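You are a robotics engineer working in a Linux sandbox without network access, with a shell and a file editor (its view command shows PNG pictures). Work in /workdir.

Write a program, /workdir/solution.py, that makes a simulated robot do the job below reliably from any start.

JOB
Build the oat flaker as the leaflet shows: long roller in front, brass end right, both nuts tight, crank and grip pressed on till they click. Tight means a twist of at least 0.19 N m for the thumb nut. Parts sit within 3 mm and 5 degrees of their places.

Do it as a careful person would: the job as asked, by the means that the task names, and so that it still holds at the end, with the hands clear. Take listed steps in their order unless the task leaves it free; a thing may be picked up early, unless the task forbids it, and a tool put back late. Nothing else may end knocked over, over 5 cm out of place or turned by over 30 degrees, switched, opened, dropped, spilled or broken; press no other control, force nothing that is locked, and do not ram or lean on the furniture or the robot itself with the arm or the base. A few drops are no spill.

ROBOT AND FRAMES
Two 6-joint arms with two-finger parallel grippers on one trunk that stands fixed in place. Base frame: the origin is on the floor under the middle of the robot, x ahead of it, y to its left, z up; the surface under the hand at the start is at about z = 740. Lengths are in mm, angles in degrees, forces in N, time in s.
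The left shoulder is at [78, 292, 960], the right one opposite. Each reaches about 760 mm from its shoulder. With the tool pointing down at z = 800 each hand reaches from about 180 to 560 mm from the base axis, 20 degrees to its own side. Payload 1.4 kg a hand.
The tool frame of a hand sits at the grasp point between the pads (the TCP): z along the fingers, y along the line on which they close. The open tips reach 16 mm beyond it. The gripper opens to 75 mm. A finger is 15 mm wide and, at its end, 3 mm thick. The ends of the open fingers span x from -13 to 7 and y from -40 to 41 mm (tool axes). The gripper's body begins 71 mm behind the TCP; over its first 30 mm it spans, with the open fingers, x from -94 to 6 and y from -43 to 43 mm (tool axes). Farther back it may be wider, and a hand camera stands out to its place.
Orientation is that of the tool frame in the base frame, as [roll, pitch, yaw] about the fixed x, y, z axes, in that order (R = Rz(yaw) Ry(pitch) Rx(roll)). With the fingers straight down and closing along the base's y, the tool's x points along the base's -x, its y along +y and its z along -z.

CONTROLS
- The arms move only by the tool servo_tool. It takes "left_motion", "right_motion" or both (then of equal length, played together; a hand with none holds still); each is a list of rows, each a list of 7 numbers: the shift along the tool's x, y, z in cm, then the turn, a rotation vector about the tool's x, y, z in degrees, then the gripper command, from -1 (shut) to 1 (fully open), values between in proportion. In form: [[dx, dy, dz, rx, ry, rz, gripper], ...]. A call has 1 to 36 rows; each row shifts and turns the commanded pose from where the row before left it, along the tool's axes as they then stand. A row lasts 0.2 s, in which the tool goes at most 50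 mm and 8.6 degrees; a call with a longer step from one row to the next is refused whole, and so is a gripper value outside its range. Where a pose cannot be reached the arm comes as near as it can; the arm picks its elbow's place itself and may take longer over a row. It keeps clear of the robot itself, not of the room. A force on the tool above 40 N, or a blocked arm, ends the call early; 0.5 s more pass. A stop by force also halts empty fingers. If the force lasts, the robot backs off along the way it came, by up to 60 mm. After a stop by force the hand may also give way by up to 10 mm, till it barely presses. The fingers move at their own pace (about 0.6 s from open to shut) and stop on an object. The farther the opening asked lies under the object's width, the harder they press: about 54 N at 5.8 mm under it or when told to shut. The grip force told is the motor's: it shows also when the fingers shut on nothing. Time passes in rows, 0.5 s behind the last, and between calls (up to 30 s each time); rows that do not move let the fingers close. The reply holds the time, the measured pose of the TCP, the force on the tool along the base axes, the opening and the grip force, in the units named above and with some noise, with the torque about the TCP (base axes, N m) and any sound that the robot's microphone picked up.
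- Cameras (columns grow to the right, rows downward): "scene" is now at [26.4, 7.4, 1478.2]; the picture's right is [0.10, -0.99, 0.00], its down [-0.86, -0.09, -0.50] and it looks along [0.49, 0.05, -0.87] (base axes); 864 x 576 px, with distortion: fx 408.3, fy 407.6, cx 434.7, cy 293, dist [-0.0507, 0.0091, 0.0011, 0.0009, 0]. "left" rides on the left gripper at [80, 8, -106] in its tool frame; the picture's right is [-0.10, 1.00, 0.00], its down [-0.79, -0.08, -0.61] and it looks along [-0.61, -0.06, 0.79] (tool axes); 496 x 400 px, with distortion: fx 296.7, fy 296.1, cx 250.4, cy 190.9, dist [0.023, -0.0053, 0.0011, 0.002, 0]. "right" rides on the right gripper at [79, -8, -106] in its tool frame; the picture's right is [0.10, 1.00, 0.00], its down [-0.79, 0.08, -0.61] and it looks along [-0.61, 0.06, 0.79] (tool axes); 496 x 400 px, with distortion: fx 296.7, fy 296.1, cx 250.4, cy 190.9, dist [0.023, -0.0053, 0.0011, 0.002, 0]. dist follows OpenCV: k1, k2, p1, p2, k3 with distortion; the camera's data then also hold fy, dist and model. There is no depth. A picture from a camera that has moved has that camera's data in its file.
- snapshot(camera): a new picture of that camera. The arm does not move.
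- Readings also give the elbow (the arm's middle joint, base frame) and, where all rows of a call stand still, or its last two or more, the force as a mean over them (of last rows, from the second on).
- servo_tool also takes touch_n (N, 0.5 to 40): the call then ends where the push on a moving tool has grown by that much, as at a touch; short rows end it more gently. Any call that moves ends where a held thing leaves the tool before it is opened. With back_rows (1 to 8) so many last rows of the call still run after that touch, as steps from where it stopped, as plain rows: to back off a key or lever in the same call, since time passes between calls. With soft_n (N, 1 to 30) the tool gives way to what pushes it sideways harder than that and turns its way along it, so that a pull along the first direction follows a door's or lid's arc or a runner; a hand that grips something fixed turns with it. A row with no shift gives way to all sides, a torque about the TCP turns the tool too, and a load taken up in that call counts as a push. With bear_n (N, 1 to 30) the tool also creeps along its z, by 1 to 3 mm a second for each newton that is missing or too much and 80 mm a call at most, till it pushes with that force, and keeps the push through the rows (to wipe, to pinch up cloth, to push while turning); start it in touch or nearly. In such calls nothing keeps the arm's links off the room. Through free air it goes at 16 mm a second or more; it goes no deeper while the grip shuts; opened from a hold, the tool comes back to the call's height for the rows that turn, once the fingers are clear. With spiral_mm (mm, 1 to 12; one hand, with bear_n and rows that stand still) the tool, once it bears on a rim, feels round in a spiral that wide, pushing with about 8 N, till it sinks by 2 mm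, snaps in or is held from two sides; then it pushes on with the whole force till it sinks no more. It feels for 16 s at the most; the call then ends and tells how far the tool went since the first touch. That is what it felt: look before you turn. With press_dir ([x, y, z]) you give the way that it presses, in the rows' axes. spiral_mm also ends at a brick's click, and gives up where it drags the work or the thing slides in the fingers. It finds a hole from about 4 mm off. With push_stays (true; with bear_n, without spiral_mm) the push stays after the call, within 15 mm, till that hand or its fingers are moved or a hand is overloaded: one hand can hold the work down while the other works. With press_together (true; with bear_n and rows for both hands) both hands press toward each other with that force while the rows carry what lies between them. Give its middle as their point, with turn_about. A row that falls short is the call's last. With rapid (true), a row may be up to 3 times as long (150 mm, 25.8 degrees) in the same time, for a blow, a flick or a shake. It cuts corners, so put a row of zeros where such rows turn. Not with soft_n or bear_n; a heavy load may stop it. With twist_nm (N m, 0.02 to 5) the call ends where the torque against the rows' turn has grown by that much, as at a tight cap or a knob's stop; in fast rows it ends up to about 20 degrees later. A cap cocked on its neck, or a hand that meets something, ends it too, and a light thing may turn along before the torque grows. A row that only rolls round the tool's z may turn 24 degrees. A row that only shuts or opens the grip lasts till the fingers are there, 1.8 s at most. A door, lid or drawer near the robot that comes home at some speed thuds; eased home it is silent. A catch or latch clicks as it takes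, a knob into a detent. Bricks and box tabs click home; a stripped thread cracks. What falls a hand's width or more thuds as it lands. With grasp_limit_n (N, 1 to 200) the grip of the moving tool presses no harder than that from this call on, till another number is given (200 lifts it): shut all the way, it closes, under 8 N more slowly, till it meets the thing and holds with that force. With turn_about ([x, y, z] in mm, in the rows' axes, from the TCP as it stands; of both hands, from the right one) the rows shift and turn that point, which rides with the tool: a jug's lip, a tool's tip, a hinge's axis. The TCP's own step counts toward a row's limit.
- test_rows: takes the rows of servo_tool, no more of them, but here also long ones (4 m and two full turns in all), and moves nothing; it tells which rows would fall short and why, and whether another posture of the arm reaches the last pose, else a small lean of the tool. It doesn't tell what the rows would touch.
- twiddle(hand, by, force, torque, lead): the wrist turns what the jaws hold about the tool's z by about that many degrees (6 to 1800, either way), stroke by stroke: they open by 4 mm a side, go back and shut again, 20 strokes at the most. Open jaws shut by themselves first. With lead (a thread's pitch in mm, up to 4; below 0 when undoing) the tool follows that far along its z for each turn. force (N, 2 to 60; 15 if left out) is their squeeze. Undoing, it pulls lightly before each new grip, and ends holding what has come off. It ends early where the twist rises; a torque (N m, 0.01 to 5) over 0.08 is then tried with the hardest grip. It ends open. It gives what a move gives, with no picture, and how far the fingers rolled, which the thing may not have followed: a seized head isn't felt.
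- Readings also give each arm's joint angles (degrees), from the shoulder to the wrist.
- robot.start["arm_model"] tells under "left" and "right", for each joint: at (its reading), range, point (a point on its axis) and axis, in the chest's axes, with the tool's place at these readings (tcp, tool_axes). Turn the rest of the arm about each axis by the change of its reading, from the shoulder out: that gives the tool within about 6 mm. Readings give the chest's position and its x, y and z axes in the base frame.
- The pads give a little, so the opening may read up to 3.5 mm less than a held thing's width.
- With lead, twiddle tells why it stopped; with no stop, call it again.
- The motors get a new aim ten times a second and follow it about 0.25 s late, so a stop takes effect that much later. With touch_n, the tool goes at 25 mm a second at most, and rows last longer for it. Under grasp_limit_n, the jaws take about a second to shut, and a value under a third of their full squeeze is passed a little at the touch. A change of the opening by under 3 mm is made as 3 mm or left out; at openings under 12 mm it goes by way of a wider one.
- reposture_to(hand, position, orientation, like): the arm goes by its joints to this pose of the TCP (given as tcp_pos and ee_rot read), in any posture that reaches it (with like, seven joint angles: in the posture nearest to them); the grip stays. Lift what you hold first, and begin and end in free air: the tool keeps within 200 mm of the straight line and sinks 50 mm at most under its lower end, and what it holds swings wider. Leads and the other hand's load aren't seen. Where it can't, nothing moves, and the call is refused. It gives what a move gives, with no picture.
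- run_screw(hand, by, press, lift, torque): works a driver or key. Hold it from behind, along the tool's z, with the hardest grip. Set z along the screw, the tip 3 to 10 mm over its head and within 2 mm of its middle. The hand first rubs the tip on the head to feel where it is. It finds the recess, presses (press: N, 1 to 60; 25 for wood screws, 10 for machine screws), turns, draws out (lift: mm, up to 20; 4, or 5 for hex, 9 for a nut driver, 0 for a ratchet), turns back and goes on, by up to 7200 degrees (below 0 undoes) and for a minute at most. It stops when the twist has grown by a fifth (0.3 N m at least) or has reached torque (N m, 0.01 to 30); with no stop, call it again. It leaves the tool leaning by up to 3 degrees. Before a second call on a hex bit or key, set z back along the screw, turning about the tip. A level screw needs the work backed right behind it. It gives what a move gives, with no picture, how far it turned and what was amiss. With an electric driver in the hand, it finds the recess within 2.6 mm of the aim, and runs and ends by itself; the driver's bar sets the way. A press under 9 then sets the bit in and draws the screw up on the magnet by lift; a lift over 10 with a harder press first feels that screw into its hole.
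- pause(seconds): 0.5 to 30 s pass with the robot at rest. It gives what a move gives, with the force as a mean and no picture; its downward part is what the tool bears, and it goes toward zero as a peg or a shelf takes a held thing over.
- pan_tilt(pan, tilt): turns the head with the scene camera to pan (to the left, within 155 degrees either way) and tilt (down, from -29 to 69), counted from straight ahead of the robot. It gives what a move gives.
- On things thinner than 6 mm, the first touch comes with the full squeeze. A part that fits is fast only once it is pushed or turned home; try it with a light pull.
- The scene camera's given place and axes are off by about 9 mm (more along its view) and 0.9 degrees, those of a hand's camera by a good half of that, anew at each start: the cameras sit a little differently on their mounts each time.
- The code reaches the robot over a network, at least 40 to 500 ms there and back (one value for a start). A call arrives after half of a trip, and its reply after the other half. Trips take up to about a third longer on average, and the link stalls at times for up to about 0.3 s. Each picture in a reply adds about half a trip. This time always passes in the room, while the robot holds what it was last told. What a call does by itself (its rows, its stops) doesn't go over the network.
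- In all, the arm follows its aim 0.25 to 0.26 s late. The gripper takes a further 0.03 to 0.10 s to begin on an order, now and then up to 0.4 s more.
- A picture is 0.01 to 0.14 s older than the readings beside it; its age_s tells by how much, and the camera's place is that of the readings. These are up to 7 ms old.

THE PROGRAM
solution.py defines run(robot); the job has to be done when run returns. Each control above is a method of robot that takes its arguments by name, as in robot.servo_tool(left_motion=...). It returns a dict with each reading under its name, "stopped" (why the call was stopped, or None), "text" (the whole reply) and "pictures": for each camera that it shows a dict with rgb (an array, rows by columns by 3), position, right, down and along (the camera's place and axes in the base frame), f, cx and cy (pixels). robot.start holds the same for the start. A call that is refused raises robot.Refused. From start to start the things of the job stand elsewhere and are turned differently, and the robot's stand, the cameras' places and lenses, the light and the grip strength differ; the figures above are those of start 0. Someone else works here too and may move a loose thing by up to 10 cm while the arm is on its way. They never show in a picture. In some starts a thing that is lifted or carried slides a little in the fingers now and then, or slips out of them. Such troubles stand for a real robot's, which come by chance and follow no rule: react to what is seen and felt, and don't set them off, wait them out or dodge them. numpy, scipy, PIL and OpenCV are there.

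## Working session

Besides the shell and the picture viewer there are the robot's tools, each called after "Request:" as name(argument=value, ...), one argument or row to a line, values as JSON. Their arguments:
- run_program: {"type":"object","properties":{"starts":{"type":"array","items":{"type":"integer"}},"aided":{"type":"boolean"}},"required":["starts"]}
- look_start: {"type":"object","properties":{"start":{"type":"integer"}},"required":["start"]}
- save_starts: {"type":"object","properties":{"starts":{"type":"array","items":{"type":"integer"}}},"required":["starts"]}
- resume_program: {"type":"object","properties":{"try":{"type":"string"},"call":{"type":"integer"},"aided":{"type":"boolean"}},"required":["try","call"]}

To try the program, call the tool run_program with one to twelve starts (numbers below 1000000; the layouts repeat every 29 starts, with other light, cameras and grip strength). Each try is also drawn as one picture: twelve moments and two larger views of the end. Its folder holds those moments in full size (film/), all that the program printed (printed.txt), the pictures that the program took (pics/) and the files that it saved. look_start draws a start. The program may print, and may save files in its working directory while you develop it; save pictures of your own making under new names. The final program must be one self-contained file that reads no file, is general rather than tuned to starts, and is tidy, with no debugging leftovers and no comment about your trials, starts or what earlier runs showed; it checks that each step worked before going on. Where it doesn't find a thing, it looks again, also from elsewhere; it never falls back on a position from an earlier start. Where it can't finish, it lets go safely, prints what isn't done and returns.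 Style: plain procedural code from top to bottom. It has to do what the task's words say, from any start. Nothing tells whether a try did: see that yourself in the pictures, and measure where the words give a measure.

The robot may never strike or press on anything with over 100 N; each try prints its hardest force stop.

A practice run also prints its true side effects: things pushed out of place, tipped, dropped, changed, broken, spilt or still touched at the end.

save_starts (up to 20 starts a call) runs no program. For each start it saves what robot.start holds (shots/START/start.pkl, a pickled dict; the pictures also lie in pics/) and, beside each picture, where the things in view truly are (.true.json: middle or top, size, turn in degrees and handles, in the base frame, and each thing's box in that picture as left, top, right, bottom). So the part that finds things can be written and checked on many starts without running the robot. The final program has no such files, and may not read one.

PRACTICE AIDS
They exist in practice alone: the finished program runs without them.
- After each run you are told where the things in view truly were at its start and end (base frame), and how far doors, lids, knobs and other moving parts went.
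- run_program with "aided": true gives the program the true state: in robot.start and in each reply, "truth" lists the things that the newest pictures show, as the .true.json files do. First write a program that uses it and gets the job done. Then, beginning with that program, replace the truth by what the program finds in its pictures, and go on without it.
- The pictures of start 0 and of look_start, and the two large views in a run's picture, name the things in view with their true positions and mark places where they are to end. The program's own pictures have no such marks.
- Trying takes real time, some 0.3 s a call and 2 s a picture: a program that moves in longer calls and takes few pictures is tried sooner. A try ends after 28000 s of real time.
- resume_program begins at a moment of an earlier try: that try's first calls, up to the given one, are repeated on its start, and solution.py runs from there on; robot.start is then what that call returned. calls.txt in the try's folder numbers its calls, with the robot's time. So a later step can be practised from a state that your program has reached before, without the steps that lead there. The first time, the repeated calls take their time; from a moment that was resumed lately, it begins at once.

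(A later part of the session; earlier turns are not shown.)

```bash
cd /workdir && cat src/f_find.py
```

```text
# ------------------------------------------------------------------ finding things

def colour_table():
    """How well each quantised colour suits each material."""
    grid = np.stack(np.meshgrid(*[np.arange(64)] * 3, indexing="ij"), -1).reshape(-1, 3) * TONE_STEP + TONE_LOW
    grid, table = (grid * (1, 1, 0.25)).astype(np.float32), []
    for tolerance, *line in PALETTE.values():
        line, away = np.array(line, np.float32) * (1, 1, 0.25), np.inf
        for a, b in zip(line, line[1:]):
            share = np.clip((grid - a) @ (b - a) / ((b - a) @ (b - a)), 0, 1)
            away = np.minimum(away, np.linalg.norm(grid - a - share[:, None] * (b - a), axis=1))
        table.append(1 / (1 + (away / tolerance / 1.3) ** 6))
    return np.array(table, np.float32).reshape(-1, 64, 64, 64)


TONE_LOW, TONE_STEP = np.array([-0.6, -1.3, -3.0]), np.array([0.028, 0.027, 0.056])
SUITS = colour_table()
ON_TABLE = spread((0.5, 0.5, 0.05), (0.03, 0.03, 0.3))
TABLE_CELLS = np.array([(x, y, TABLE) for x in range(270, 680, 12) for y in range(-480, 600, 12)], float)


def camera_of(view):
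    return where(view["rides"]) @ view["mount"]


def known_shapes(skip):
    return [(PARTS[thing["kind"]], where(name)) for name, thing in things.items() if name != skip and thing["found"]]


def covers_for(view, skip=None):
    """All that may hide a thing in a picture, in the camera's frame."""
    back = inv(camera_of(view))
    known = [(shape, back @ T) for shape, T in known_shapes(skip)]
    return [(shape, T) for shape, T in view["shades"] + known if apply(T, shape["mid"])[2] > -shape["radius"]]


def covered(view, covers):
    """The mask of the pixels that show one of the covers, with the picture's border."""
    mask = np.ones(view["rgb"].shape[:2], np.uint8)
    mask[1:-1, 1:-1] = 0
    for shape, T in covers:
        for s in shape["solids"]:
            Q = apply(T, s["points"])
            if Q[:, 2].min() > 5:
                cv2.fillConvexPoly(mask, cv2.convexHull(np.round(pixels(view, Q)).astype(np.int32)), 1)
    return mask[None] > 0


def colour_maps(view):
    """How well each pixel suits each material, judged against the bare table."""
    if "colours" not in view:
        tone = np.log(cv2.GaussianBlur(view["rgb"].astype(np.float32), (0, 0), 0.6) + 10)
        Q = apply(inv(camera_of(view)), TABLE_CELLS)
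        uv = in_sight(view, Q, True, [])[1]
        uv = np.round(uv[~look_up(covered(view, covers_for(view)), 0, uv)]).astype(int)
        if len(uv) > 25 or view["rides"] not in belief["white"]:
            bare = tone[uv[:, 1], uv[:, 0]] if len(uv) else tone.reshape(-1, 3)
            belief["white"][view["rides"]] = np.median(bare[bare[:, 2] >= np.percentile(bare[:, 2], 30)], axis=0)
        tone -= belief["white"][view["rides"]]
        tone = np.stack([tone[..., 0] - tone[..., 1], tone[..., 2] - tone[..., 1], tone[..., 1]], -1)
        a, b, c = np.moveaxis(np.clip((tone - TONE_LOW) / TONE_STEP + 0.5, 0, 63).astype(int), -1, 0)
        view["colours"] = SUITS[:, a, b, c]
    return view["colours"]


def sight(shape, eye):
    """A few edge and face points of a shape that show from about this place."""
    eye = eye - shape["mid"]
    far = np.linalg.norm(eye)
    key = (*np.round(eye / far * 5), np.round(np.log2(far)))
    if key not in shape["sights"]:
        T, edge = shift(*-eye - shape["mid"]), shape["edge"]
        Q = apply(T, edge[:, :3])
        shows = ((edge[:, 6:9] * Q).sum(1) * (edge[:, 9:12] * Q).sum(1) < 0) | (edge[:, 12] == 0)
        shows[shows] = ~hidden(shape, T, Q[shows])
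        edges = thinned(shows * edge[:, 13] * np.linalg.norm(np.cross(edge[:, 3:6], Q), axis=1), 60)
        Q = apply(T, shape["skin"][::3])
        faces = 3 * thinned(np.maximum(-(shape["normals"][::3] * Q).sum(1), 0) * ~hidden(shape, T, Q), 24)
        shape["sights"][key] = edge[edges, :3], edge[edges, 3:6], shape["skin"][faces], shape["paint"][faces]
    return shape["sights"][key]


def sweep(view, shape, rest, middle, reach, mask):
    """Scores a shape lying in this way all over a part of the table. Returns the best poses with their scores."""
    back, eye = inv(camera_of(view)), camera_of(view)[:3, 3]
    far = max(np.linalg.norm(eye - middle), 150)
    pitch = max(min(shape["radius"] / 14, 9.0), 1.5 * far / view["f"])
    edges, colours = edge_map(view, int(np.clip(round(pitch * view["f"] / far / 2.2), 1, 5))), colour_maps(view)
    steps = np.arange(-reach, reach, pitch)
    cells = np.stack(np.meshgrid(steps + middle[0], steps + middle[1], [middle[2]]), -1).reshape(-1, 3)
    cells = cells[(cells[:, 0] > 200) & (cells[:, 0] < 860) & (np.linalg.norm(cells - middle, axis=1) < reach)]
    Q = apply(back, cells + apply(rest, shape["centre"]))
    index, uv = in_sight(view, Q, True, [])
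    size = int(0.7 * shape["radius"] * view["f"] / far) + 1
    paints, counts = np.unique(shape["paint"], return_counts=True)
    likely = cv2.blur(np.tensordot(counts / counts.sum(), colours[paints], 1) * ~mask[0], (size, size))
    busy = cv2.blur((edge_map(view, 1).max(0) > 0.4) * ~mask[0] * 1.0, (2 * size, 2 * size))
    cells = cells[index[(look_up(likely[None], 0, uv) > 0.12) & (look_up(busy[None], 0, uv) > min(0.12, 2.0 / size))]]
    upright_axis = [k for k in range(3) if abs(rest[2, k]) > 0.99]
    full = 1 if shape["spin"] in upright_axis else 180 if len(shape["twins"]) > 1 and 2 in upright_axis else 360
    yaws = np.arange(*shape.get("yaws", (0, full)), np.clip(np.degrees(1.3 * pitch / shape["radius"]), 3, 15))
    tiles, member = np.unique(np.round(cells / (far / 4)), axis=0, return_inverse=True)
    rows = []
    for tile in range(len(tiles)):
        spots = cells[member.ravel() == tile]
        centre, Q = spots.mean(0), apply(back, spots).astype(np.float32)[:, None]
        for yaw in yaws:
            T = turn(2, yaw) @ rest
            P, along, skin, paint = sight(shape, apply(inv(T), eye - centre))
            uv = pixels(view, Q + (apply(T, skin) @ back[:3, :3].T).astype(np.float32))
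            blind = look_up(mask, 0, uv)
            colour = np.where(blind, 0.4, look_up(colours, paint, uv)).mean(1)
            good = np.flatnonzero((colour > 0.45) & (blind.mean(1) < 0.75))
            if len(good):
                ends = pixels(view, apply(back @ shift(*centre) @ T, np.stack([P, P + along])))
                uv = pixels(view, Q[good] + (apply(T, P) @ back[:3, :3].T).astype(np.float32))
                edge = look_up(edges, direction((ends[1] - ends[0])[:, ::-1] * (-1, 1)), uv)
                score = np.where(look_up(mask, 0, uv), 0.15, edge).mean(1) * colour[good]
                rows += [(score[k], *spots[good[k]], yaw) for k in np.argsort(-score)[:6]]
    rows, best = np.array(rows).reshape(-1, 5), []
    while len(rows) and len(best) < 6:
        top = rows[rows[:, 0].argmax()]
        best.append((top[0], shift(*top[1:4]) @ turn(2, top[4]) @ rest))
        rows = rows[(np.linalg.norm(rows[:, 1:4] - top[1:4], axis=1) > 2.5 * pitch) | (np.abs(wrap(rows[:, 4] - top[4])) > 25)]
    return best


def judged(view, name, covers, start=None):
    """Fits a thing near where it is believed to be, and rates the fit by edges and colours."""
    shape = PARTS[things[name]["kind"]]
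    T, slope = relative(name, view["rides"])
    T, doubt = inv(view["mount"]) @ T, slope @ belief["cov"] @ slope.T
    if start is None:
        fit = match_shape(view, shape, T, doubt, covers)
    else:
        fit = fit_edges(view, shape, inv(camera_of(view)) @ start, T, doubt, covers, (4, 2.5, 1.5, 1))
    fit.update(slope=slope, merit=0.0, trust=0.0)
    if fit["quality"] > 0:
        index, uv, area = seen_skin(view, shape, fit["pose"], covers)
        suits = look_up(colour_maps(view), shape["paint"][index], uv)
        fit["colour"] = (suits @ area + 8) / (area.sum() + 10)
        fit["merit"] = fit["quality"] * min(1.0, 0.15 + fit["colour"] / 0.8) - 0.003 * fit["strain"]
        fit["trust"] = fit["quality"] * min(1.0, 0.6 + 0.6 * fit["colour"]) - 0.003 * fit["strain"]
    return fit


def nearest_alike(shape, T, to):
    """Of the poses in which a shape looks as at T, the nearest to another."""
    poses = T @ shape["alike"]
    T = poses[np.einsum("nij,ij->n", poses[:, :3, :3], to[:3, :3]).argmax()]
    if shape["spin"] is None:
        return T
    return T @ turn(shape["spin"], np.degrees(untwist(inv(T) @ to)[3 + shape["spin"]]))


def lay(name, T, mm=4.0, degrees=6.0):
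    """Believes a thing to lie on the table at about this pose."""
    put(name, None, T, spread((mm, mm, 0.3), (0.4, 0.4, degrees)), upright(T, PARTS[things[name]["kind"]]["centre"]))


def whole_length(view, shape, T):
    """How many pixels of edge a shape would show in a picture without bounds or covers."""
    boundless = dict(view, rgb=np.empty((3000, 3000, 0)), cx=1500, cy=1500)
    return seen_edges(boundless, shape, T, [])[3].sum() + 1e-9


def search(view, name, middle=(450, 50), reach=620, least=0.47, level=0.0):
    """Looks for a thing round a place, on the table or on a level of the work. Where it is not seen, the belief stays as it was."""
    thing, shape = things[name], PARTS[things[name]["kind"]]
    before, cov = dict(thing), belief["cov"].copy()
    covers = covers_for(view, name)
    mask = covered(view, view["shades"] if level else covers)
    rests = shape["rests"][:None if thing["fell"] else shape["usual"]]
    poses = [found for rest in rests for found in sweep(view, shape, rest, np.array([*middle[:2], TABLE + level]), reach, mask)]
    fits = []
    for _, T in sorted(poses, key=lambda found: -found[0])[:10]:
        lay(name, T)
        fit = judged(view, name, covers, T)
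        if fit["merit"] > 0:
            pose = camera_of(view) @ fit["pose"]
            clash = (any(clearance(shape, pose, other, U, 0) < -5 for other, U in known_shapes(name))
                     or any(gap(pose, U)[0] < 12 for kind, U in belief["phantoms"] if kind == thing["kind"]))
            fit["rank"] = -1 if clash else fit["merit"] - 0.25 * max(0.9 - fit["length"] / whole_length(view, shape, fit["pose"]), 0)
            fits.append((fit, T))
    fit, T = max(fits, key=lambda pair: pair[0]["rank"], default=(dict(rank=-1), None))
    thing.update(before)
    belief["cov"] = cov
    if fit["rank"] < least:
        return None
    if thing["found"] and thing["parent"] is None:
        same = judged(view, name, covers, nearest_alike(shape, camera_of(view) @ fit["pose"], where(name)))
        if same["quality"] > fit["quality"] - 0.04 and same["strain"] < 22:
            take_fit(same, same["slope"])
            return fit
    lay(name, T)
    take_fit(fit, fit["slope"])
    thing["found"] = True
    return fit


def shown(view, name):
    """How many pixels of a thing's edges ought to show in a picture."""
    return seen_edges(view, PARTS[things[name]["kind"]], inv(camera_of(view)) @ where(name), covers_for(view, name))[3].sum()


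def track(view, name, mover, sd, axes, least=0.42):
    """Fits a thing after `mover`, which it is or rides on, may have shifted by about `sd` or, rarely, much more."""
    cov, covers, fits = belief["cov"], covers_for(view, name), []
    for scale in (1, 6):
        belief["cov"] = cov.copy()
        loosen(mover, sd * scale, axes)
        fits.append((judged(view, name, covers), belief["cov"]))
    near, far = fits[0][0], fits[1][0]
    fit, belief["cov"] = fits[int(far["trust"] > max(near["trust"] + 0.04 + 20 / (far["length"] + 1), least + 0.05))]
    if fit["trust"] > least:
        take_fit(fit, fit["slope"])
    return fit["trust"] > least


def members_of(root):
    return [name for name, thing in things.items() if thing["found"] and root_of(name) == root]


def track_loose(view, root, scale=1):
    """Fits a thing that stands on the table and may have been nudged, with all that is built on it."""
    members = members_of(root)
    plainest = max(members, key=lambda name: shown(view, name))
    seen = track(view, plainest, root, scale * ON_TABLE, upright(where(root), PARTS[things[root]["kind"]]["centre"]))
    merits = confirm(view, set(members) - {plainest})
    return seen or max(merits.values(), default=0) > 0.5


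def confirm(view, names, least=0.45):
    """Fits the named things that show well enough, the plainest first. Returns the merit of each."""
    sizes = {name: shown(view, name) for name in names if things[name]["found"]}
    merits = {}
    for name in sorted(sizes, key=sizes.get, reverse=True):
        if sizes[name] > 70:
            fit = judged(view, name, covers_for(view, name))
            merits[name] = fit["merit"]
            if fit["merit"] > least:
                take_fit(fit, fit["slope"])
    return merits


def tie_in(view):
    """Finds a camera's pose from all things in its picture at once, while that pose is still in much doubt."""
    back = inv(camera_of(view))
    sizes = {name: shown(view, name) for name, thing in things.items() if thing["found"] and name != "leaflet"}
    plainest = max(sizes, key=sizes.get)
    shape, rows = PARTS[things[plainest]["kind"]], []
    for name in sizes:
        own, T = PARTS[things[name]["kind"]], inv(where(plainest)) @ where(name)
        edge = own["edge"][seen_edges(view, own, back @ where(name), covers_for(view, name))[0]]
        rows.append(np.c_[apply(T, edge[:, :3]), edge[:, 3:6] @ T[:3, :3].T, np.zeros((len(edge), 7)), edge[:, 13]])
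    whole, T = dict(edge=np.vstack(rows), mid=np.zeros(3), radius=0), back @ where(plainest)
    slope = relative(plainest, view["rides"])[1]
    doubt = slope @ belief["cov"] @ slope.T
    starts = [T] + guesses(view, whole, T, doubt, view["shades"], 8) + guesses(view, shape, T, doubt, view["shades"], 8)
    fits = [fit_edges(view, whole, start, T, doubt, view["shades"], (8, 5, 3, 2)) for start in starts]
    best = max(fits, key=lambda fit: fit["quality"] - 0.002 * fit.get("strain", 0))
    if best["quality"] > 0.6:
        learn(slope, untwist(inv(T) @ best["pose"]), np.diag(spread(1.5, 0.5) ** 2))
        confirm(view, sizes, 0.52)
    return best["quality"] > 0.6
```

```bash
cd /workdir && cat src/g_move.py src/h_plan.py
```

```text
# ------------------------------------------------------------------ moving

class Mishap(Exception):
    """A step did not go as meant and has to be tried again."""


PLATFORM = hull_of([box((-100, 160), 420, (700, 862))], 15.0)
PARKED = {hand: shift(220, 520 * SIDE[hand], 1010) @ turn(2, 40 * SIDE[hand]) @ DOWN for hand in HANDS}
OTHER = dict(left="right", right="left")
LOW_POINTS = {hand: np.vstack([PALM["points"][:8] + (0, 0, 4), apply(MOUNT[hand], LENS["points"]) + (5, 0, 0)]) for hand in HANDS}
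dice = np.random.default_rng(0)


def reading_in(reply, hand):
    roll, pitch, yaw = reply[hand + "_ee_rot"]
    return shift(*reply[hand + "_tcp_pos"]) @ turn(2, yaw) @ turn(1, pitch) @ turn(0, roll)


def note_sound(reply):
    belief["clicked"] |= any(word in str(reply.get("heard")) for word in ("snap", "click"))


def note_reply(reply):
    for hand, arm in arms.items():
        note_reading(hand, reading_in(reply, hand))
        arm.update(width=reply[hand + "_grip_width"], force=np.array(reply[hand + "_ft_force"]), torque=np.array(reply[hand + "_torque"]))
    note_sound(reply)


def slack(hand, T):
    """How many degrees the tightest joint has to spare with the tool truly at T; below zero T is out of reach."""
    error, foot = arms[hand]["error"], shoulder(hand)
    q = joints_for(hand, foot @ inv(twist(error[15:21])) @ inv(foot) @ T) - np.degrees(error[:6])
    return np.minimum(q - JOINT_LOW, JOINT_HIGH - q).min(-1)


def bounded(items):
    """Shapes with their poses, berths and bounding boxes."""
    points = [apply(T, shape["points"]) for shape, T, _ in items]
    return dict(items=items, low=np.array([P.min(0) for P in points]), high=np.array([P.max(0) for P in points]))


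def load_of(hand, T):
    name = arms[hand]["holds"]
    return [(PARTS[things[name]["kind"]], T @ things[name]["local"], 0.0)] if name else []


def surroundings(hand, skip=(), idle=None):
    """All that a hand must keep clear of; `idle` is where the other hand will be."""
    other = OTHER[hand]
    T = where(other) if idle is None else idle
    items = [(PARTS[thing["kind"]], where(name), 12.0 if thing["kind"] == "leaflet" else 0.0) for name, thing in things.items()
             if thing["kind"] and thing["found"] and name not in skip and thing["parent"] != hand]
    return bounded(items + [(PLATFORM, EYE, 0.0)] + [(shape, U, berth + 12) for shape, U, berth in robot_shapes(other, T, 75)])


def room(shapes, world, most, floor=TABLE):
    """The least distance from the shapes to the world and the table, as far as it is under `most`."""
    for shape, T, berth in shapes:
        P = apply(T, shape["points"])
        low, high = P.min(0), P.max(0)
        most = min(most, low[2] - floor - berth)
        for k in np.flatnonzero(((world["low"] < high + most + berth + 22) & (world["high"] > low - most - berth - 22)).all(1)):
            other, U, more = world["items"][k]
            if (world["low"][k] < high + most + berth + more).all() and (world["high"][k] > low - most - berth - more).all():
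                most = min(most, clearance(other, U, shape, T, most + berth + more + 0.01) - berth - more)
        if most < -1:
            break
    return most


def play(robot, paths, **options):
    """Sends each hand through its list of aims, one a row, with the opening that is set for it."""
    count = max(len(path) for path in paths.values())
    for first in range(0, count, 36):
        rows = {}
        for hand, path in paths.items():
            arm, rows[hand + "_motion"] = arms[hand], []
            for k in range(first, min(first + 36, count)):
                aim = path[min(k, len(path) - 1)]
                step = untwist(inv(arm["aim"]) @ aim)
                rows[hand + "_motion"].append([*map(float, step[:3] / 10), *map(float, np.degrees(step[3:])), float(arm["opening"] / 37.5 - 1)])
                arm["aim"] = arm["aim"] @ twist(step)
        reply = robot.servo_tool(**rows, **options)
        note_reply(reply)
        lost = [hand for hand, arm in arms.items() if arm["holds"] and (
            arm["width"] < 0.3 * arm["span"] - 0.5 or "(%s hand): the held thing left" % hand in (reply["stopped"] or ""))]
        if lost or reply["stopped"] or "out of reach" in reply["text"]:
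            for hand in paths:
                arms[hand]["aim"] = arms[hand]["reading"]
            for hand in lost:
                lose(arms[hand]["holds"])
                arms[hand].update(holds=None, span=0.0)
            raise Mishap(reply["stopped"] or ("a part slipped out" if lost else "a pose was out of reach"))
    return reply


def lose(name):
    """Notes that a part is no longer where it was believed to be, and may lie on any side."""
    lay(name, where(name))
    things[name].update(found=False, fell=True)


def line(A, B, step, degrees=7.0):
    """Poses along the straight way from A to B, with shorter steps toward the end."""
    distance, angle = gap(A, B)
    n = int(max(distance / step, angle / degrees) * 1.3) + 1
    return [blend(A, B, 1 - (1 - (k + 1) / n) ** 1.3) for k in range(n)]


def joint_aim(hand, goal):
    """The joint angles to aim at, so that the tool truly comes to the goal."""
    return joints_for(hand, reading_for(hand, goal)) + arms[hand]["trail"]


def note_trail(hand, share=1.0):
    """Notes by how much the joints of a hand in free air trail their aims."""
    arm = arms[hand]
    arm["trail"] = arm["trail"] + share * (joints_for(hand, arm["aim"]) - joints_for(hand, arm["reading"]) - arm["trail"])


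def play_joints(robot, rows, **options):
    """Sends each hand through its rows of joint angles."""
    paths = {hand: [arms[hand]["aim"]] for hand in rows}
    for row in zip(*rows.values()):
        goals = {hand: chain(hand, q)[-1] for hand, q in zip(rows, row)}
        count = 1 + int(max(max(np.divide(gap(paths[hand][-1], T), (45, 8.3))) for hand, T in goals.items()))
        for hand, T in goals.items():
            paths[hand] += [blend(paths[hand][-1], T, (k + 1) / count) for k in range(count)]
    return play(robot, {hand: path[1:] for hand, path in paths.items()}, **options)


def glide(robot, hand, goal, step=12.0, shake=False):
    """Moves the tool straight to a goal. A fading shake at the end frees the joints of their friction."""
    rows = [joint_aim(hand, T) for T in line(where(hand), goal, step)]
    if shake:
        rows = rows[:-1] + [rows[-1] + size * FRICTION for size in np.repeat([1.6, -1.35, 1.1, -0.8, 0.5], 2)] + rows[-1:]
    play_joints(robot, {hand: rows})


def settle(robot, hand, goal, mm=1.2, degrees=0.8, tries=2):
    """Brings the tool closely to a goal in free air."""
    for _ in range(tries):
        free = arms[hand]["force"]
        glide(robot, hand, goal, 9, True)
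        distance, angle = gap(where(hand), goal)
        if distance > 7 and np.linalg.norm(arms[hand]["force"] - free) > 9:
            relax(robot, hand)
            raise Mishap("the %s hand met something" % hand)
        note_trail(hand, 1.0 if distance > 2 else 0.6)
        if distance < mm and angle < degrees:
            return


def lead_for(hand, T, point, force, torque=0.0):
    """By how much the aims of the soft joints have to lead for the tool at T to bear on a point with a force (N) and torque (N mm)."""
    frames = chain(hand, joints_for(hand, T))
    return np.array([F[:3, axis] @ (np.cross(point - F[:3, 3], force) + torque) for F, axis in zip(frames, JOINT_AXES)]) / STIFFNESS


def bearing_on(hand, T, point, force, torque=0.0):
    """The joint angles to aim at, so that the tool stays at T while it bears on a point."""
    return joint_aim(hand, T) + lead_for(hand, T, point, force, torque)


def relax(robot, *hands):
    """Lets hands stop pushing."""
    play_joints(robot, {hand: np.linspace(joints_for(hand, arms[hand]["aim"]), joint_aim(hand, where(hand)), 4)[1:] for hand in hands})


def set_opening(robot, hand, opening, squeeze=200):
    arms[hand]["opening"] = min(opening, 75.0)
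    play(robot, {hand: [arms[hand]["aim"]] * 3}, grasp_limit_n=squeeze)


def route(hand, goal, width, berth):
    """Joint angles to pass through on a way to the goal that keeps a berth from all things, or None."""
    world, start = surroundings(hand), where(hand)

    def shapes(T):
        return load_of(hand, T) + robot_shapes(hand, T, width)

    ends = [(T, room(shapes(T), world, berth + 2)) for T in (start, goal)]

    def free(a, b):
        n = int(np.abs(b - a) @ (0.4, 0.4, 0.3, 0.2, 0.2, 0.15) / 1.2) + 1
        for k in sorted(range(1, n + 1), key=lambda k: -(k & -k)):
            T = chain(hand, a + (b - a) * k / n)[-1]
            need = min(berth, *[least - 1.5 + berth / 120 * np.dot(gap(T, end), (1, 1.5)) for end, least in ends])
            if room(shapes(T), world, need) < need:
                return False
        return True

    def raised(q, by, nod):
        return np.clip(q + (0, -by, 0, by * nod, 0, 0), JOINT_LOW, JOINT_HIGH)

    a, b = joints_for(hand, start), joints_for(hand, goal)
    if free(a, b):
        return [a, b]
    trees = [[[a]], [[b]]]
    lifts = [(by, nod) for by in (10, 20, 32) for nod in (1, 0)]
    for n in range(300):
        own, far = trees[n % 2], trees[1 - n % 2]
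        if n < 2 * len(lifts):
            path = own[0]
            q = raised(path[-1], *lifts[n // 2])
        else:
            path = own[dice.integers(len(own))]
            q = raised(path[-1] + dice.normal(size=6) * (12, 8, 14, 16, 16, 25) * dice.uniform(0.2, 1.5), dice.uniform(0, 15), dice.uniform())
        if free(path[-1], q):
            own.append(path + [q])
            for other in sorted(far, key=lambda other: np.abs(other[-1] - q).sum() - 30 * (len(other) > 1))[:2]:
                if free(q, other[-1]):
                    whole = own[-1] + other[::-1]
                    return whole[::-1] if n % 2 else whole
    return None


def travel(robot, hand, goal, opening=None):
    """Moves a hand round all that is in its way, and sets its opening meanwhile."""
    arm = arms[hand]
    width = arm["span"] if arm["holds"] else max(arm["width"], opening or 0)
    corners = route(hand, goal, width, 18.0) or route(hand, goal, width, 10.0) or route(hand, goal, width, 5.0)
    if not corners:
        raise Mishap("no free way for the %s hand" % hand)
    if opening is not None:
        arm["opening"] = min(opening, 75.0)
    if gap(arm["aim"], arm["reading"])[0] > 5:
        arm["aim"] = arm["reading"]
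    corners = [joints_for(hand, arm["aim"])] + [joints_for(hand, reading_for(hand, chain(hand, q)[-1])) for q in corners[1:]]
    path, fastest = [arm["aim"]], 30.0 if arm["holds"] else 45.0
    for a, b in zip(corners, corners[1:]):
        poses = [chain(hand, q)[-1] for q in np.linspace(a, b, 2 + int(np.abs(b - a).max() / 0.6))]
        for T, after in zip(poses[1:], poses[2:]):
            distance, angle = gap(path[-1], after)
            if distance > min(fastest, 10 + 0.6 * min(gap(T, end)[0] for end in (poses[0], poses[-1]))) or angle > 8:
                path.append(T)
        path.append(poses[-1])
    arm["exit"] = None
    play(robot, {hand: path[1:] + path[-1:]})
    arm["exit"] = goal
    note_trail(hand)


def park(robot, hand, opening=None):
    if gap(where(hand), PARKED[hand])[0] > 30:
        travel(robot, hand, PARKED[hand], opening)


# ------------------------------------------------------------------ choosing how to hold a part

PAD_POINTS = (((-5, 0), 0.0), ((-1.5, 7), 0.2), ((0.5, 13), 0.7), ((4.3, 13.4), 1.1), ((-3.3, 13.4), 1.1))
STANDOFF = 45.0


def grasps_of(shape):
    """All ways to pinch a part: the tool's pose in the part's frame, the width, and how poor a hold it is."""
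    if "grasps" not in shape:
        rows = []
        for centre, axis, width, fault in shape["pinches"]:
            across = np.cross(axis, X if abs(axis[0]) < 0.7 else Y)
            across = -Z if abs(axis[2]) < 0.01 else across
            lever = shape["centre"] - centre
            poor = fault + 0.008 * np.linalg.norm(lever) + 0.012 * abs(np.cross(lever, Z) @ axis)
            for side in BOTH:
                for angle in range(0, 360, 15):
                    for (x, z), shallow in PAD_POINTS:
                        rows.append((frame(centre, side * axis, across) @ turn(1, angle) @ shift(-x, 0, -z), width, poor + shallow, fault))
        shape["grasps"] = dict(zip(("pose", "width", "cost", "fault"), map(np.array, zip(*rows))), fits={})
    return shape["grasps"]


def openings_for(width):
    return [min(75.0, max(width + more, 13.0)) for more in (16, 10, 6)]


def self_fit(shape, g):
    """The openings with which the hand is clear of the part itself in this grasp."""
    grasps = grasps_of(shape)
    if g not in grasps["fits"]:
        world, T = bounded([(shape, EYE, 0.0)]), grasps["pose"][g]
        body = [(PALM, T, 3.0), (LENS, T @ MOUNT["left"], 12.0)]
        good = room(body, world, 1.0, -1e6) >= 1 and room(finger_shapes(T, grasps["width"][g] + 3), world, 0.5, -1e6) >= 0.5
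        grasps["fits"][g] = [width for width in openings_for(grasps["width"][g])
                             if good and room(finger_shapes(T, width), world, 1.2, -1e6) >= 1.2]
    return grasps["fits"][g]


def pose_cost(hand, T, width, ways=()):
    """How awkward tool poses are for a hand, with these shifts of them; infinite if out of reach or in the table."""
    spare = slack(hand, T)
    for way in ways:
        spare = np.minimum(spare, slack(hand, shift(*way) @ T) + 1)
    tips = T[..., 2, 3] + 16 * T[..., 2, 2] + np.minimum(-5 * T[..., 2, 0], 6.3 * T[..., 2, 0]) - np.abs(T[..., 2, 1]) * (width / 2 + 6)
    body = T[..., 2, 3] + (T[..., 2, :3] @ LOW_POINTS[hand].T).min(-1)
    gaze = T[..., 2, :3] @ MOUNT[hand][:3, 2]
    cost = 3.0 / (1 + np.maximum(spare, 0) / 4) + 0.5 * (1 + T[..., 2, 2]) + 0.05 * np.maximum(TABLE + 25 - body, 0) + 2 * np.maximum(gaze + 0.3, 0)
    return np.where((spare > 0.5) & (tips > TABLE + 0.8) & (body > TABLE + 3) & (T[..., 2, 2] < 0.1), cost, np.inf)


def access(hand, T, openings, world):
    """An opening and a straight way out from the tool pose T, past all things, or None."""
    up = Z - T[2, 1] * T[:3, 1]
    for opening in openings:
        if room(robot_shapes(hand, T, opening), world, 0.7) < 0.7:
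            continue
        for way in (-T[:3, 2], up - T[:3, 2], up):
            way = way * STANDOFF / (np.linalg.norm(way) + 1e-9)
            if slack(hand, shift(*way) @ T) > 0 and all(
                    room(robot_shapes(hand, shift(*way * share) @ T, opening), world, need) >= need
                    for share, need in ((1.0, 5.0), (0.2, 0.7), (0.45, 0.7), (0.7, 1.5))):
                return opening, way
    return None


def stance(name, pose, out=25 * Z, fine=False, likes=None):
    """The costs of all grasps on a part at a pose that it leaves or reaches along `out`, by hand, like pose and grasp."""
    shape = PARTS[things[name]["kind"]]
    grasps, likes = grasps_of(shape), shape["alike"] if likes is None else likes
    T = (pose @ likes)[:, None] @ grasps["pose"]
    cost = np.array([pose_cost(hand, T, grasps["width"], (out,)) for hand in HANDS])
    if fine:
        cost[:, :, grasps["fault"] >= ROUGH] = np.inf
    worlds = [surroundings(hand, (name,), PARKED[OTHER[hand]]) for hand in HANDS]
    return dict(shape=shape, pose=pose, likes=likes, out=out, tools=T, cost=cost, worlds=worlds, known={})


def checked_hold(at, h, g):
    """The cheapest way for a hand to take a grasp without touching anything else, or None."""
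    if (h, g) not in at["known"]:
        at["known"][h, g] = None
        shape, hand, openings = at["shape"], HANDS[h], self_fit(at["shape"], g)
        for v in np.argsort(at["cost"][h, :, g])[:8] if openings else ():
            if not np.isfinite(at["cost"][h, v, g]):
                break
            T, width, pose = at["tools"][v, g], grasps_of(shape)["width"][g], at["pose"] @ at["likes"][v]
            cramped = 4 - room(finger_shapes(T, width - 1), at["worlds"][h], 4.0, TABLE - 2)
            found = cramped < 2.5 and access(hand, T, openings, bounded(at["worlds"][h]["items"] + [(shape, pose, 0.0)]))
            shares = np.linspace(0, 1, 2 + int(np.linalg.norm(at["out"]) / 25))[1:]
            if found and all(room(robot_shapes(hand, shift(*at["out"] * share) @ T, width), at["worlds"][h], 0.7) >= 0.7 for share in shares):
                cost = at["cost"][h, v, g] + 0.06 * (width + 16 - found[0]) + 0.5 * cramped
                at["known"][h, g] = dict(hand=hand, g=g, like=at["likes"][v], opening=found[0], way=found[1], cost=cost, pose=pose)
                break
    return at["known"][h, g]


def ranked(cost, most):
    order = np.argsort(cost, axis=None)[:most]
    return [np.unravel_index(k, cost.shape) for k in order[np.isfinite(cost.ravel()[order])]]


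def common_grasp(start, end):
    """The best grasp that is good both where a part is and where it goes."""
    own = grasps_of(start["shape"])["cost"]
    cost = start["cost"].min(1) + end["cost"].min(1) + own
    best, least = None, np.inf
    for h, g in ranked(cost, 900):
        if cost[h, g] >= least - 0.1:
            break
        holds = checked_hold(end, h, g) and (checked_hold(start, h, g), checked_hold(end, h, g))
        if holds and holds[0] and holds[0]["cost"] + holds[1]["cost"] + own[g] < least:
            best, least = holds, holds[0]["cost"] + holds[1]["cost"] + own[g]
    return best


def varied_holds(at, most=60):
    """Good holds on a part, for each direction from which a hand can come a deep one and a shallow one."""
    grasps, found = grasps_of(at["shape"]), {}
    for h, g in ranked(at["cost"].min(1) + grasps["cost"], 1200):
        key = (h, g % len(PAD_POINTS) < 2, *np.round(grasps["pose"][g, :3, 1:3].ravel(), 2))
        if key not in found and len(found) < most and checked_hold(at, h, g):
            found[key] = checked_hold(at, h, g)
    return list(found.values())


def hold_costs(shape, poses, holds):
    """For each pose of a part, the cost of the best of these holds there."""
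    grasps, best = grasps_of(shape), np.full(len(poses), np.inf)
    for hold in holds:
        T = poses[:, None] @ (shape["alike"] @ grasps["pose"][hold["g"]])
        cost = pose_cost(hold["hand"], T, grasps["width"][hold["g"]], (25 * Z,)).min(1)
        best = np.minimum(best, cost + hold["cost"] + grasps["cost"][hold["g"]])
    return best


def only(at, holds):
    """A stance limited to the grasps of these holds."""
    cost = np.full_like(at["cost"], np.inf)
    for hold in holds:
        h = HANDS.index(hold["hand"])
        cost[h, :, hold["g"]] = at["cost"][h, :, hold["g"]] + hold["cost"]
    return cost


def spare_poses(name):
    """Poses in which a part could be put down, clear of all else and of the room that is kept for the work, and how crowded each is."""
    shape = PARTS[things[name]["kind"]]
    spots = np.array([(x, y, TABLE) for x in range(260, 640, 12) for y in range(-560, 620, 12)], float)
    apart = 25 - (spots[:, :2] @ belief["bench"][:, :2].T + belief["bench"][:, 2]).max(1) * 2
    for other, T in known_shapes(name) + belief["reserved"]:
        P = apply(inv(T), spots + (0, 0, 10))
        apart = np.minimum(apart, np.linalg.norm(P - np.clip(P, other["low"], other["high"]), axis=1) - 0.12 * other["high"][2])
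    apart -= min(shape["radius"], np.linalg.norm(shape["points"] - shape["centre"], axis=1).max())
    far = np.hypot(spots[:, 0] - 60, np.abs(spots[:, 1]) - 300)
    crowding, kept = 0.03 * np.maximum(40 - apart, 0) + 0.004 * np.maximum(far - 400, 0), []
    for k in np.argsort(crowding):
        if len(kept) < 70 and apart[k] > -0.25 * shape["radius"] and all(np.linalg.norm(spots[k] - spots[j]) > 28 + apart[k] / 2 for j in kept):
            kept.append(k)
    rests = shape["rests"][1:] if things[name]["kind"] in ("long", "short") else shape["rests"]
    rows = [(shift(*spots[k]) @ turn(2, yaw) @ rest, crowding[k] + 0.7 * (r >= shape["usual"]))
            for r, rest in enumerate(rests) for k in kept for yaw in range(0, 360 // len(shape["twins"]), 30)]
    if not rows:
        raise Mishap("there is no room to put the %s down" % name)
    return tuple(map(np.array, zip(*rows)))


def is_free(name, pose):
    return all(clearance(PARTS[things[name]["kind"]], pose, other, T, 14.0) >= 14 for other, T in known_shapes(name) + belief["reserved"])


def stopover(name, start, finals):
    """A grasp and a spare pose from which the part is nearer to being held in one of the final holds."""
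    shape = start["shape"]
    firsts = varied_holds(start)
    poses, crowding = spare_poses(name)
    putting = hold_costs(shape, poses, firsts) + crowding + 0.002 * np.linalg.norm(poses[:, :3, 3] - start["pose"][:3, 3], axis=1)
    for _ in range(3):
        taking = hold_costs(shape, poses, finals) if finals else np.zeros(len(poses))
        for k, in ranked(putting + taking, 40):
            if is_free(name, poses[k]):
                there = stance(name, poses[k])
                holds = common_grasp(start, dict(there, cost=only(there, firsts)))
                if holds and (not finals or varied_holds(dict(there, cost=only(there, finals)), 1)):
                    return holds
        sides = {}
        for k, in ranked(taking + crowding, len(poses)):
            sides.setdefault(tuple(np.round(poses[k, 2, :3], 1)), []).append(k)
        finals = [hold for ks in sides.values() for k in ks[:60:20] for hold in varied_holds(stance(name, poses[k]), 25)]
    return None
```

```bash
cd /workdir && cat src/i_look.py src/k_base.py
```

```text
# ------------------------------------------------------------------ looking

STOCK = dict(base=1, deck=1, box=1, lid=1, leaflet=1, hopper=1, long=1, short=1, rack=1, cheek=2, crank=1, keeper=2, grip=1, nut=2,
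             bearing=4)
FIXTURES = ("leaflet", "rack")
LOOKOUTS = [(x, y, TABLE) for x in (330, 560) for y in (-380, -130, 120, 340, 540)]


def begin(robot):
    arms.clear()
    things.clear()
    belief.update(cov=np.zeros((0, 0)), white={}, phantoms=[], reserved=[], clicked=False)
    for hand in HANDS:
        reading, picture = reading_in(robot.start, hand), robot.start["pictures"][hand]
        arms[hand] = dict(error=ARM_USUAL.copy(), block=new_block(ARM_SPREAD), reading=reading, aim=reading, opening=75.0, holds=None,
                          span=0.0, exit=None, trail=np.zeros(6), given=inv(reading) @ camera_place(picture),
                          mount=find_mount(new_view(picture), hand, robot.start[hand + "_grip_width"]))
    note_reply(robot.start)
    add_thing("scene", None)
    for kind, count in STOCK.items():
        for k in range(count):
            add_thing(kind if count == 1 else "%s %d" % (kind, k + 1), kind)


def look(robot, camera):
    reply = robot.snapshot(camera=camera)
    note_sound(reply)
    view = dict(new_view(reply["pictures"][camera]), rides=camera, mount=EYE, shades=[])
    if camera in HANDS:
        arm = arms[camera]
        note_reading(camera, camera_place(view) @ inv(arm["given"]))
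        if arm["mount"] is None and arm["width"] > 70:
            arm["mount"] = find_mount(view, camera, arm["width"])
        view["mount"] = MOUNT[camera] if arm["mount"] is None else arm["mount"]
        view["shades"] = [(shape, inv(view["mount"]) @ T) for shape, T in own_shades(camera, max(arm["width"], arm["span"]))]
    for hand in set(HANDS) - {camera}:
        T = where(hand)
        links = robot_shapes(hand, T, arms[hand]["width"]) + [(UPPER_LINK, chain(hand, joints_for(hand, T))[1], 0)]
        view["shades"] += [(shape, inv(camera_of(view)) @ U) for shape, U, _ in links]
    return view


def nearest_hand(point):
    return "left" if point[1] > 0 else "right"


def look_at(robot, hand, point, far, aside=0):
    """Takes a picture of a place with a hand's camera, from this far and, if it can, this much from the side."""
    world = surroundings(hand)
    for more, swing, tilt in itertools.product((0, 50, 110, 180), (aside, aside / 2, 0, -25), (0, 18, -15, 35, 50)):
        T = turn(2, heading(point - shoulder(hand)[:3, 3]) + swing) @ turn(1, -tilt) @ DOWN
        T[:3, 3] = point - apply(T @ MOUNT[hand], (0, 0, far + more))
        if slack(hand, T) > 4 and room(robot_shapes(hand, T, 75), world, 35) >= 35:
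            travel(robot, hand, T, 75)
            return look(robot, hand)
    raise Mishap("no place to look from")


def middle_of(name):
    return apply(where(name), PARTS[things[name]["kind"]]["mid"])


def loose_things():
    return [name for name, thing in things.items() if thing["found"] and thing["parent"] is None]


def near(point, reach):
    """The known things round a place that are not in a hand."""
    return [name for name, thing in things.items() if thing["found"] and thing["parent"] not in HANDS and name != "leaflet"
            and np.linalg.norm(middle_of(name) - point) < reach + PARTS[thing["kind"]]["radius"] / 2]


def missing():
    return [name for name, thing in things.items() if thing["kind"] and not thing["found"]]


def hunt(robot):
    """Looks from close by, all over the table and on top of the work, for the parts that the head camera does not show."""
    for aside in (0, 40, -40):
        spots = [(*middle_of(name)[:2], TABLE) for name in missing() if things[name]["fell"]]
        for spot in np.array(spots + [(*middle_of("base")[:2], TABLE)] * bool(spots) + LOOKOUTS):
            if not set(missing()) - set(FIXTURES):
                return
            hand = nearest_hand(spot - (0, aside, 0))
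            park(robot, OTHER[hand])
            try:
                view = look_at(robot, hand, spot, 300, aside)
            except Mishap:
                continue
            confirm(view, near(spot, 160))
            for name in missing():
                if name != "leaflet" and not search(view, name, spot, 200, 0.52) and things[name]["fell"]:
                    search(view, name, middle_of("base"), 95, 0.55, 137.9 if things["deck"]["placed"] else 18.7)


def note_bench():
    """Notes the bounds within which there must be table, given that it is about square to the robot and all things lie on it."""
    feet = np.array([P[:2] for shape, T in known_shapes(None) for P in apply(T, shape["points"]) if P[2] < TABLE + 15])
    normals = np.array([turn(2, side + slant)[:2, 0] for side in range(0, 360, 90) for slant in (-6, 0, 6)])
    belief["bench"] = np.c_[normals, -(feet @ normals.T).max(0)]


def survey(robot):
    """Finds all things with the head camera, and ties both hands' cameras to it by way of the base."""
    note_reply(robot.pan_tilt(pan=5, tilt=60))
    for hand in HANDS:
        park(robot, hand, 75)
    put("scene", None, camera_place(robot.snapshot(camera="scene")["pictures"]["scene"]), spread((9, 9, 12), 1.0))
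    view = look(robot, "scene")
    for name in missing():
        search(view, name, least=0.35 if name == "base" else 0.47)
    if not things["base"]["found"]:
        hunt(robot)
    for hand in HANDS:
        fits = 0
        for aside, far in ((0, 340), (30, 320), (-25, 380), (15, 420)):
            fits += fits < 2 and tie_in(look_at(robot, hand, apply(where("base"), (0, 0, 30)), far, aside * SIDE[hand]))
        park(robot, hand)
    hunt(robot)
    note_bench()


def refresh(robot):
    """Checks with the head camera that the loose things are still where they were, and finds those that are not."""
    for hand in HANDS:
        park(robot, hand)
    view, gone = look(robot, "scene"), []
    for root in set(loose_things()) - set(FIXTURES):
        name = max(members_of(root), key=lambda name: shown(view, name))
        if shown(view, name) > 0.6 * whole_length(view, PARTS[things[name]["kind"]], inv(camera_of(view)) @ where(name)):
            if judged(view, name, covers_for(view, name))["merit"] < 0.4:
                gone.append(root)
    for root in sorted(gone):
        if len(members_of(root)) > 1:
            track_loose(view, root, 8)
        else:
            search(view, root, middle_of(root), 135)
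    for name in missing():
        if name not in FIXTURES and not search(view, name, middle_of(name), 135):
            search(view, name)
    hunt(robot)


# ------------------------------------------------------------------ sliding the base to where both hands reach over it

ROD_OPENING = 24.0
ROD_HOLDS = ((65, 48), (85, 38), (85, 62), (105, 25), (105, 50), (105, 68))
WORK_ROOM = hull_of([box((-100, 110), (-130, 75), (0, 20))], 8.0)


def base_path(site, bend):
    """The poses that the base passes: it comes nearer first and, with a bend, goes sideways late. A small turn is made on the way,
    a large one at the site."""
    start = where("base")
    yaw, swing = heading(start[:3, 0]), wrap(heading(site[:3, 0]) - heading(start[:3, 0]))
    early = swing if abs(swing) < 35 else 0
    steps = np.linspace(0, 1, 1 + int(max(gap(start, site)[0] / 25 + 0.55, abs(early) / 10 + 0.5)))
    path = [shift(*start[:2, 3] + share ** np.array([1 / bend, bend]) * (site - start)[:2, 3], TABLE) @ turn(2, yaw + share * early) for share in steps]
    return path + [site @ turn(2, angle) for angle in np.linspace(early - swing, 0, 1 + int(abs(swing - early) / 12))[1:]]


def choose_site():
    """The place for the base and the bend of its way there with the least to clear away."""
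    def cost(site, bend):
        return abs(site[1, 3] - 50) / 70 + bend / 2 + sum(50 if name in FIXTURES else 1 + PARTS[things[name]["kind"]]["radius"] / 50
                                                          for name in in_the_way(PARTS["base"], base_path(site, bend), 18))

    return min(((shift(405, y, TABLE) @ turn(2, -90), bend) for y in range(-20, 101, 10) for bend in (1, 1.5)), key=lambda way: cost(*way))


def on_rod(grip, base):
    return shift(*apply(base, (45 * grip["side"], 0, grip["height"]))) @ grip["axes"]


def rod_grips(hand, path):
    """Ways for a hand to hold a rod, each with its shapes at the poses of the path that it can follow."""
    world, grips = surroundings(hand, ("base",), PARKED[OTHER[hand]]), []
    worlds = [bounded(world["items"] + [(PARTS["base"], T, 0.0)]) for T in path]
    for side, swing, (height, tilt) in itertools.product(BOTH, range(10, 100, 20), ROD_HOLDS):
        grip = dict(hand=hand, side=side, height=height, opening=ROD_OPENING, shapes=[],
                    axes=turn(2, -swing * SIDE[hand]) @ turn(1, -tilt) @ DOWN @ shift(1.5, 0, -5))
        grip["way"] = -STANDOFF * grip["axes"][:3, 2]
        for T, there in zip(path, worlds):
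            tool = on_rod(grip, T)
            shapes = robot_shapes(hand, tool, ROD_OPENING)
            if min(slack(hand, tool), slack(hand, shift(*grip["way"]) @ tool)) < 3 or room(shapes, there, 7) < 7:
                break
            grip["shapes"].append(shapes)
        grips.append(grip)
    return grips


def plan_slide(path):
    """Grips on the rods, and how many poses of the path they can take the base through. One hand alone only draws it a little nearer."""
    lefts, rights = (rod_grips(hand, path) for hand in HANDS)
    pairs = [(left, right) for left in lefts for right in rights if left["side"] != right["side"]]
    best, most = None, 1

    def merit(grips, count):
        return count - sum(grip["height"] for grip in grips) / 250

    for pair in sorted(pairs, key=lambda pair: -merit(pair, min(len(grip["shapes"]) for grip in pair))):
        steps = list(zip(pair[0]["shapes"], pair[1]["shapes"]))
        if best and merit(pair, len(steps)) <= merit(best, most):
            break
        count = next((k for k, (left, right) in enumerate(steps) if room(left, bounded(right), 20) < 20), len(steps))
        if count > 1 and (not best or merit(pair, count) > merit(best, most)):
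            best, most = pair, count
    if best:
        return best, most
    singles = [grip for grip in lefts + rights if len(grip["shapes"]) > 3 and gap(path[0], path[3])[0] > 40]
    if not singles:
        raise Mishap("the rods of the base cannot be reached")
    way = (path[3] - path[0])[:3, 3]
    return [min(singles, key=lambda grip: grip["height"] + (grip["axes"][:3, 2] - grip["side"] * path[0][:3, 0]) @ way)], 4


def slide_base(robot, grips, path):
    """Takes hold of the rods and slides the base along the path; it is too heavy to lift."""
    hands = [grip["hand"] for grip in grips]
    for hand, grip in zip(hands, grips):
        travel(robot, hand, outside(grip, on_rod(grip, where("base"))), ROD_OPENING)
        arms[hand]["hold"] = grip
        check_place(robot, hand, "base")
        settle(robot, hand, shift(*grip["way"]) @ on_rod(grip, where("base")), tries=1)
        settle(robot, hand, on_rod(grip, where("base")), 3.0, 3.0)
        set_opening(robot, hand, 0)
        if not 3 < arms[hand]["width"] < 8:
            raise Mishap("the fingers missed a rod")
    try:
        rows = {hand: [joint_aim(hand, on_rod(grip, blend(A, B, share))) for A, B in zip(path, path[1:]) for share in (0.25, 0.5, 0.75, 1)]
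                for hand, grip in zip(hands, grips)}
        play_joints(robot, rows)
        behind = {hand: rows[hand][-1] - joint_aim(hand, where(hand)) for hand in hands}
        play_joints(robot, {hand: [rows[hand][-1] + share * behind[hand] for share in np.linspace(0.15, 1, 7)] for hand in hands})
        relax(robot, *hands)
    finally:
        rods = {grip["side"]: apply(where(grip["hand"]), (-1.5, 0, 5)) for grip in grips}
        across = rods[1] - rods[-1] if len(rods) > 1 else 90 * where("base")[:3, 0]
        middle = np.mean([rod - side * across / 2 for side, rod in rods.items()], axis=0)
        lay("base", shift(*middle[:2], TABLE) @ turn(2, heading(across)), 3.0, 3.0)
        for hand, grip in zip(hands, grips):
            arms[hand]["exit"] = outside(grip, where(hand))
    for hand in hands[::-1]:
        set_opening(robot, hand, ROD_OPENING)
        glide(robot, hand, arms[hand]["exit"], 10)
        track_loose(look(robot, hand), "base")
        park(robot, hand)


def place_base(robot):
    """Clears a way and brings the base before the robot, front forward."""
    site, bend = choose_site()
    for _ in range(20):
        if gap(where("base"), site)[0] < 12 and gap(where("base"), site)[1] < 6:
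            belief["reserved"] = [(WORK_ROOM, where("base"))]
            things["base"]["placed"] = True
            return
        path = base_path(site, bend)
        belief["reserved"] = [(PARTS["base"], T) for T in path] + [(WORK_ROOM, site)]
        blockers = set(in_the_way(PARTS["base"], path, 18))
        if not move_aside(robot, sorted(blockers - set(FIXTURES))):
            refresh(robot)
            if blockers.issuperset(in_the_way(PARTS["base"], path, 18)):
                grips, count = plan_slide(path)
                slide_base(robot, grips, path[:count])
    raise Mishap("the base did not get to its place")
```

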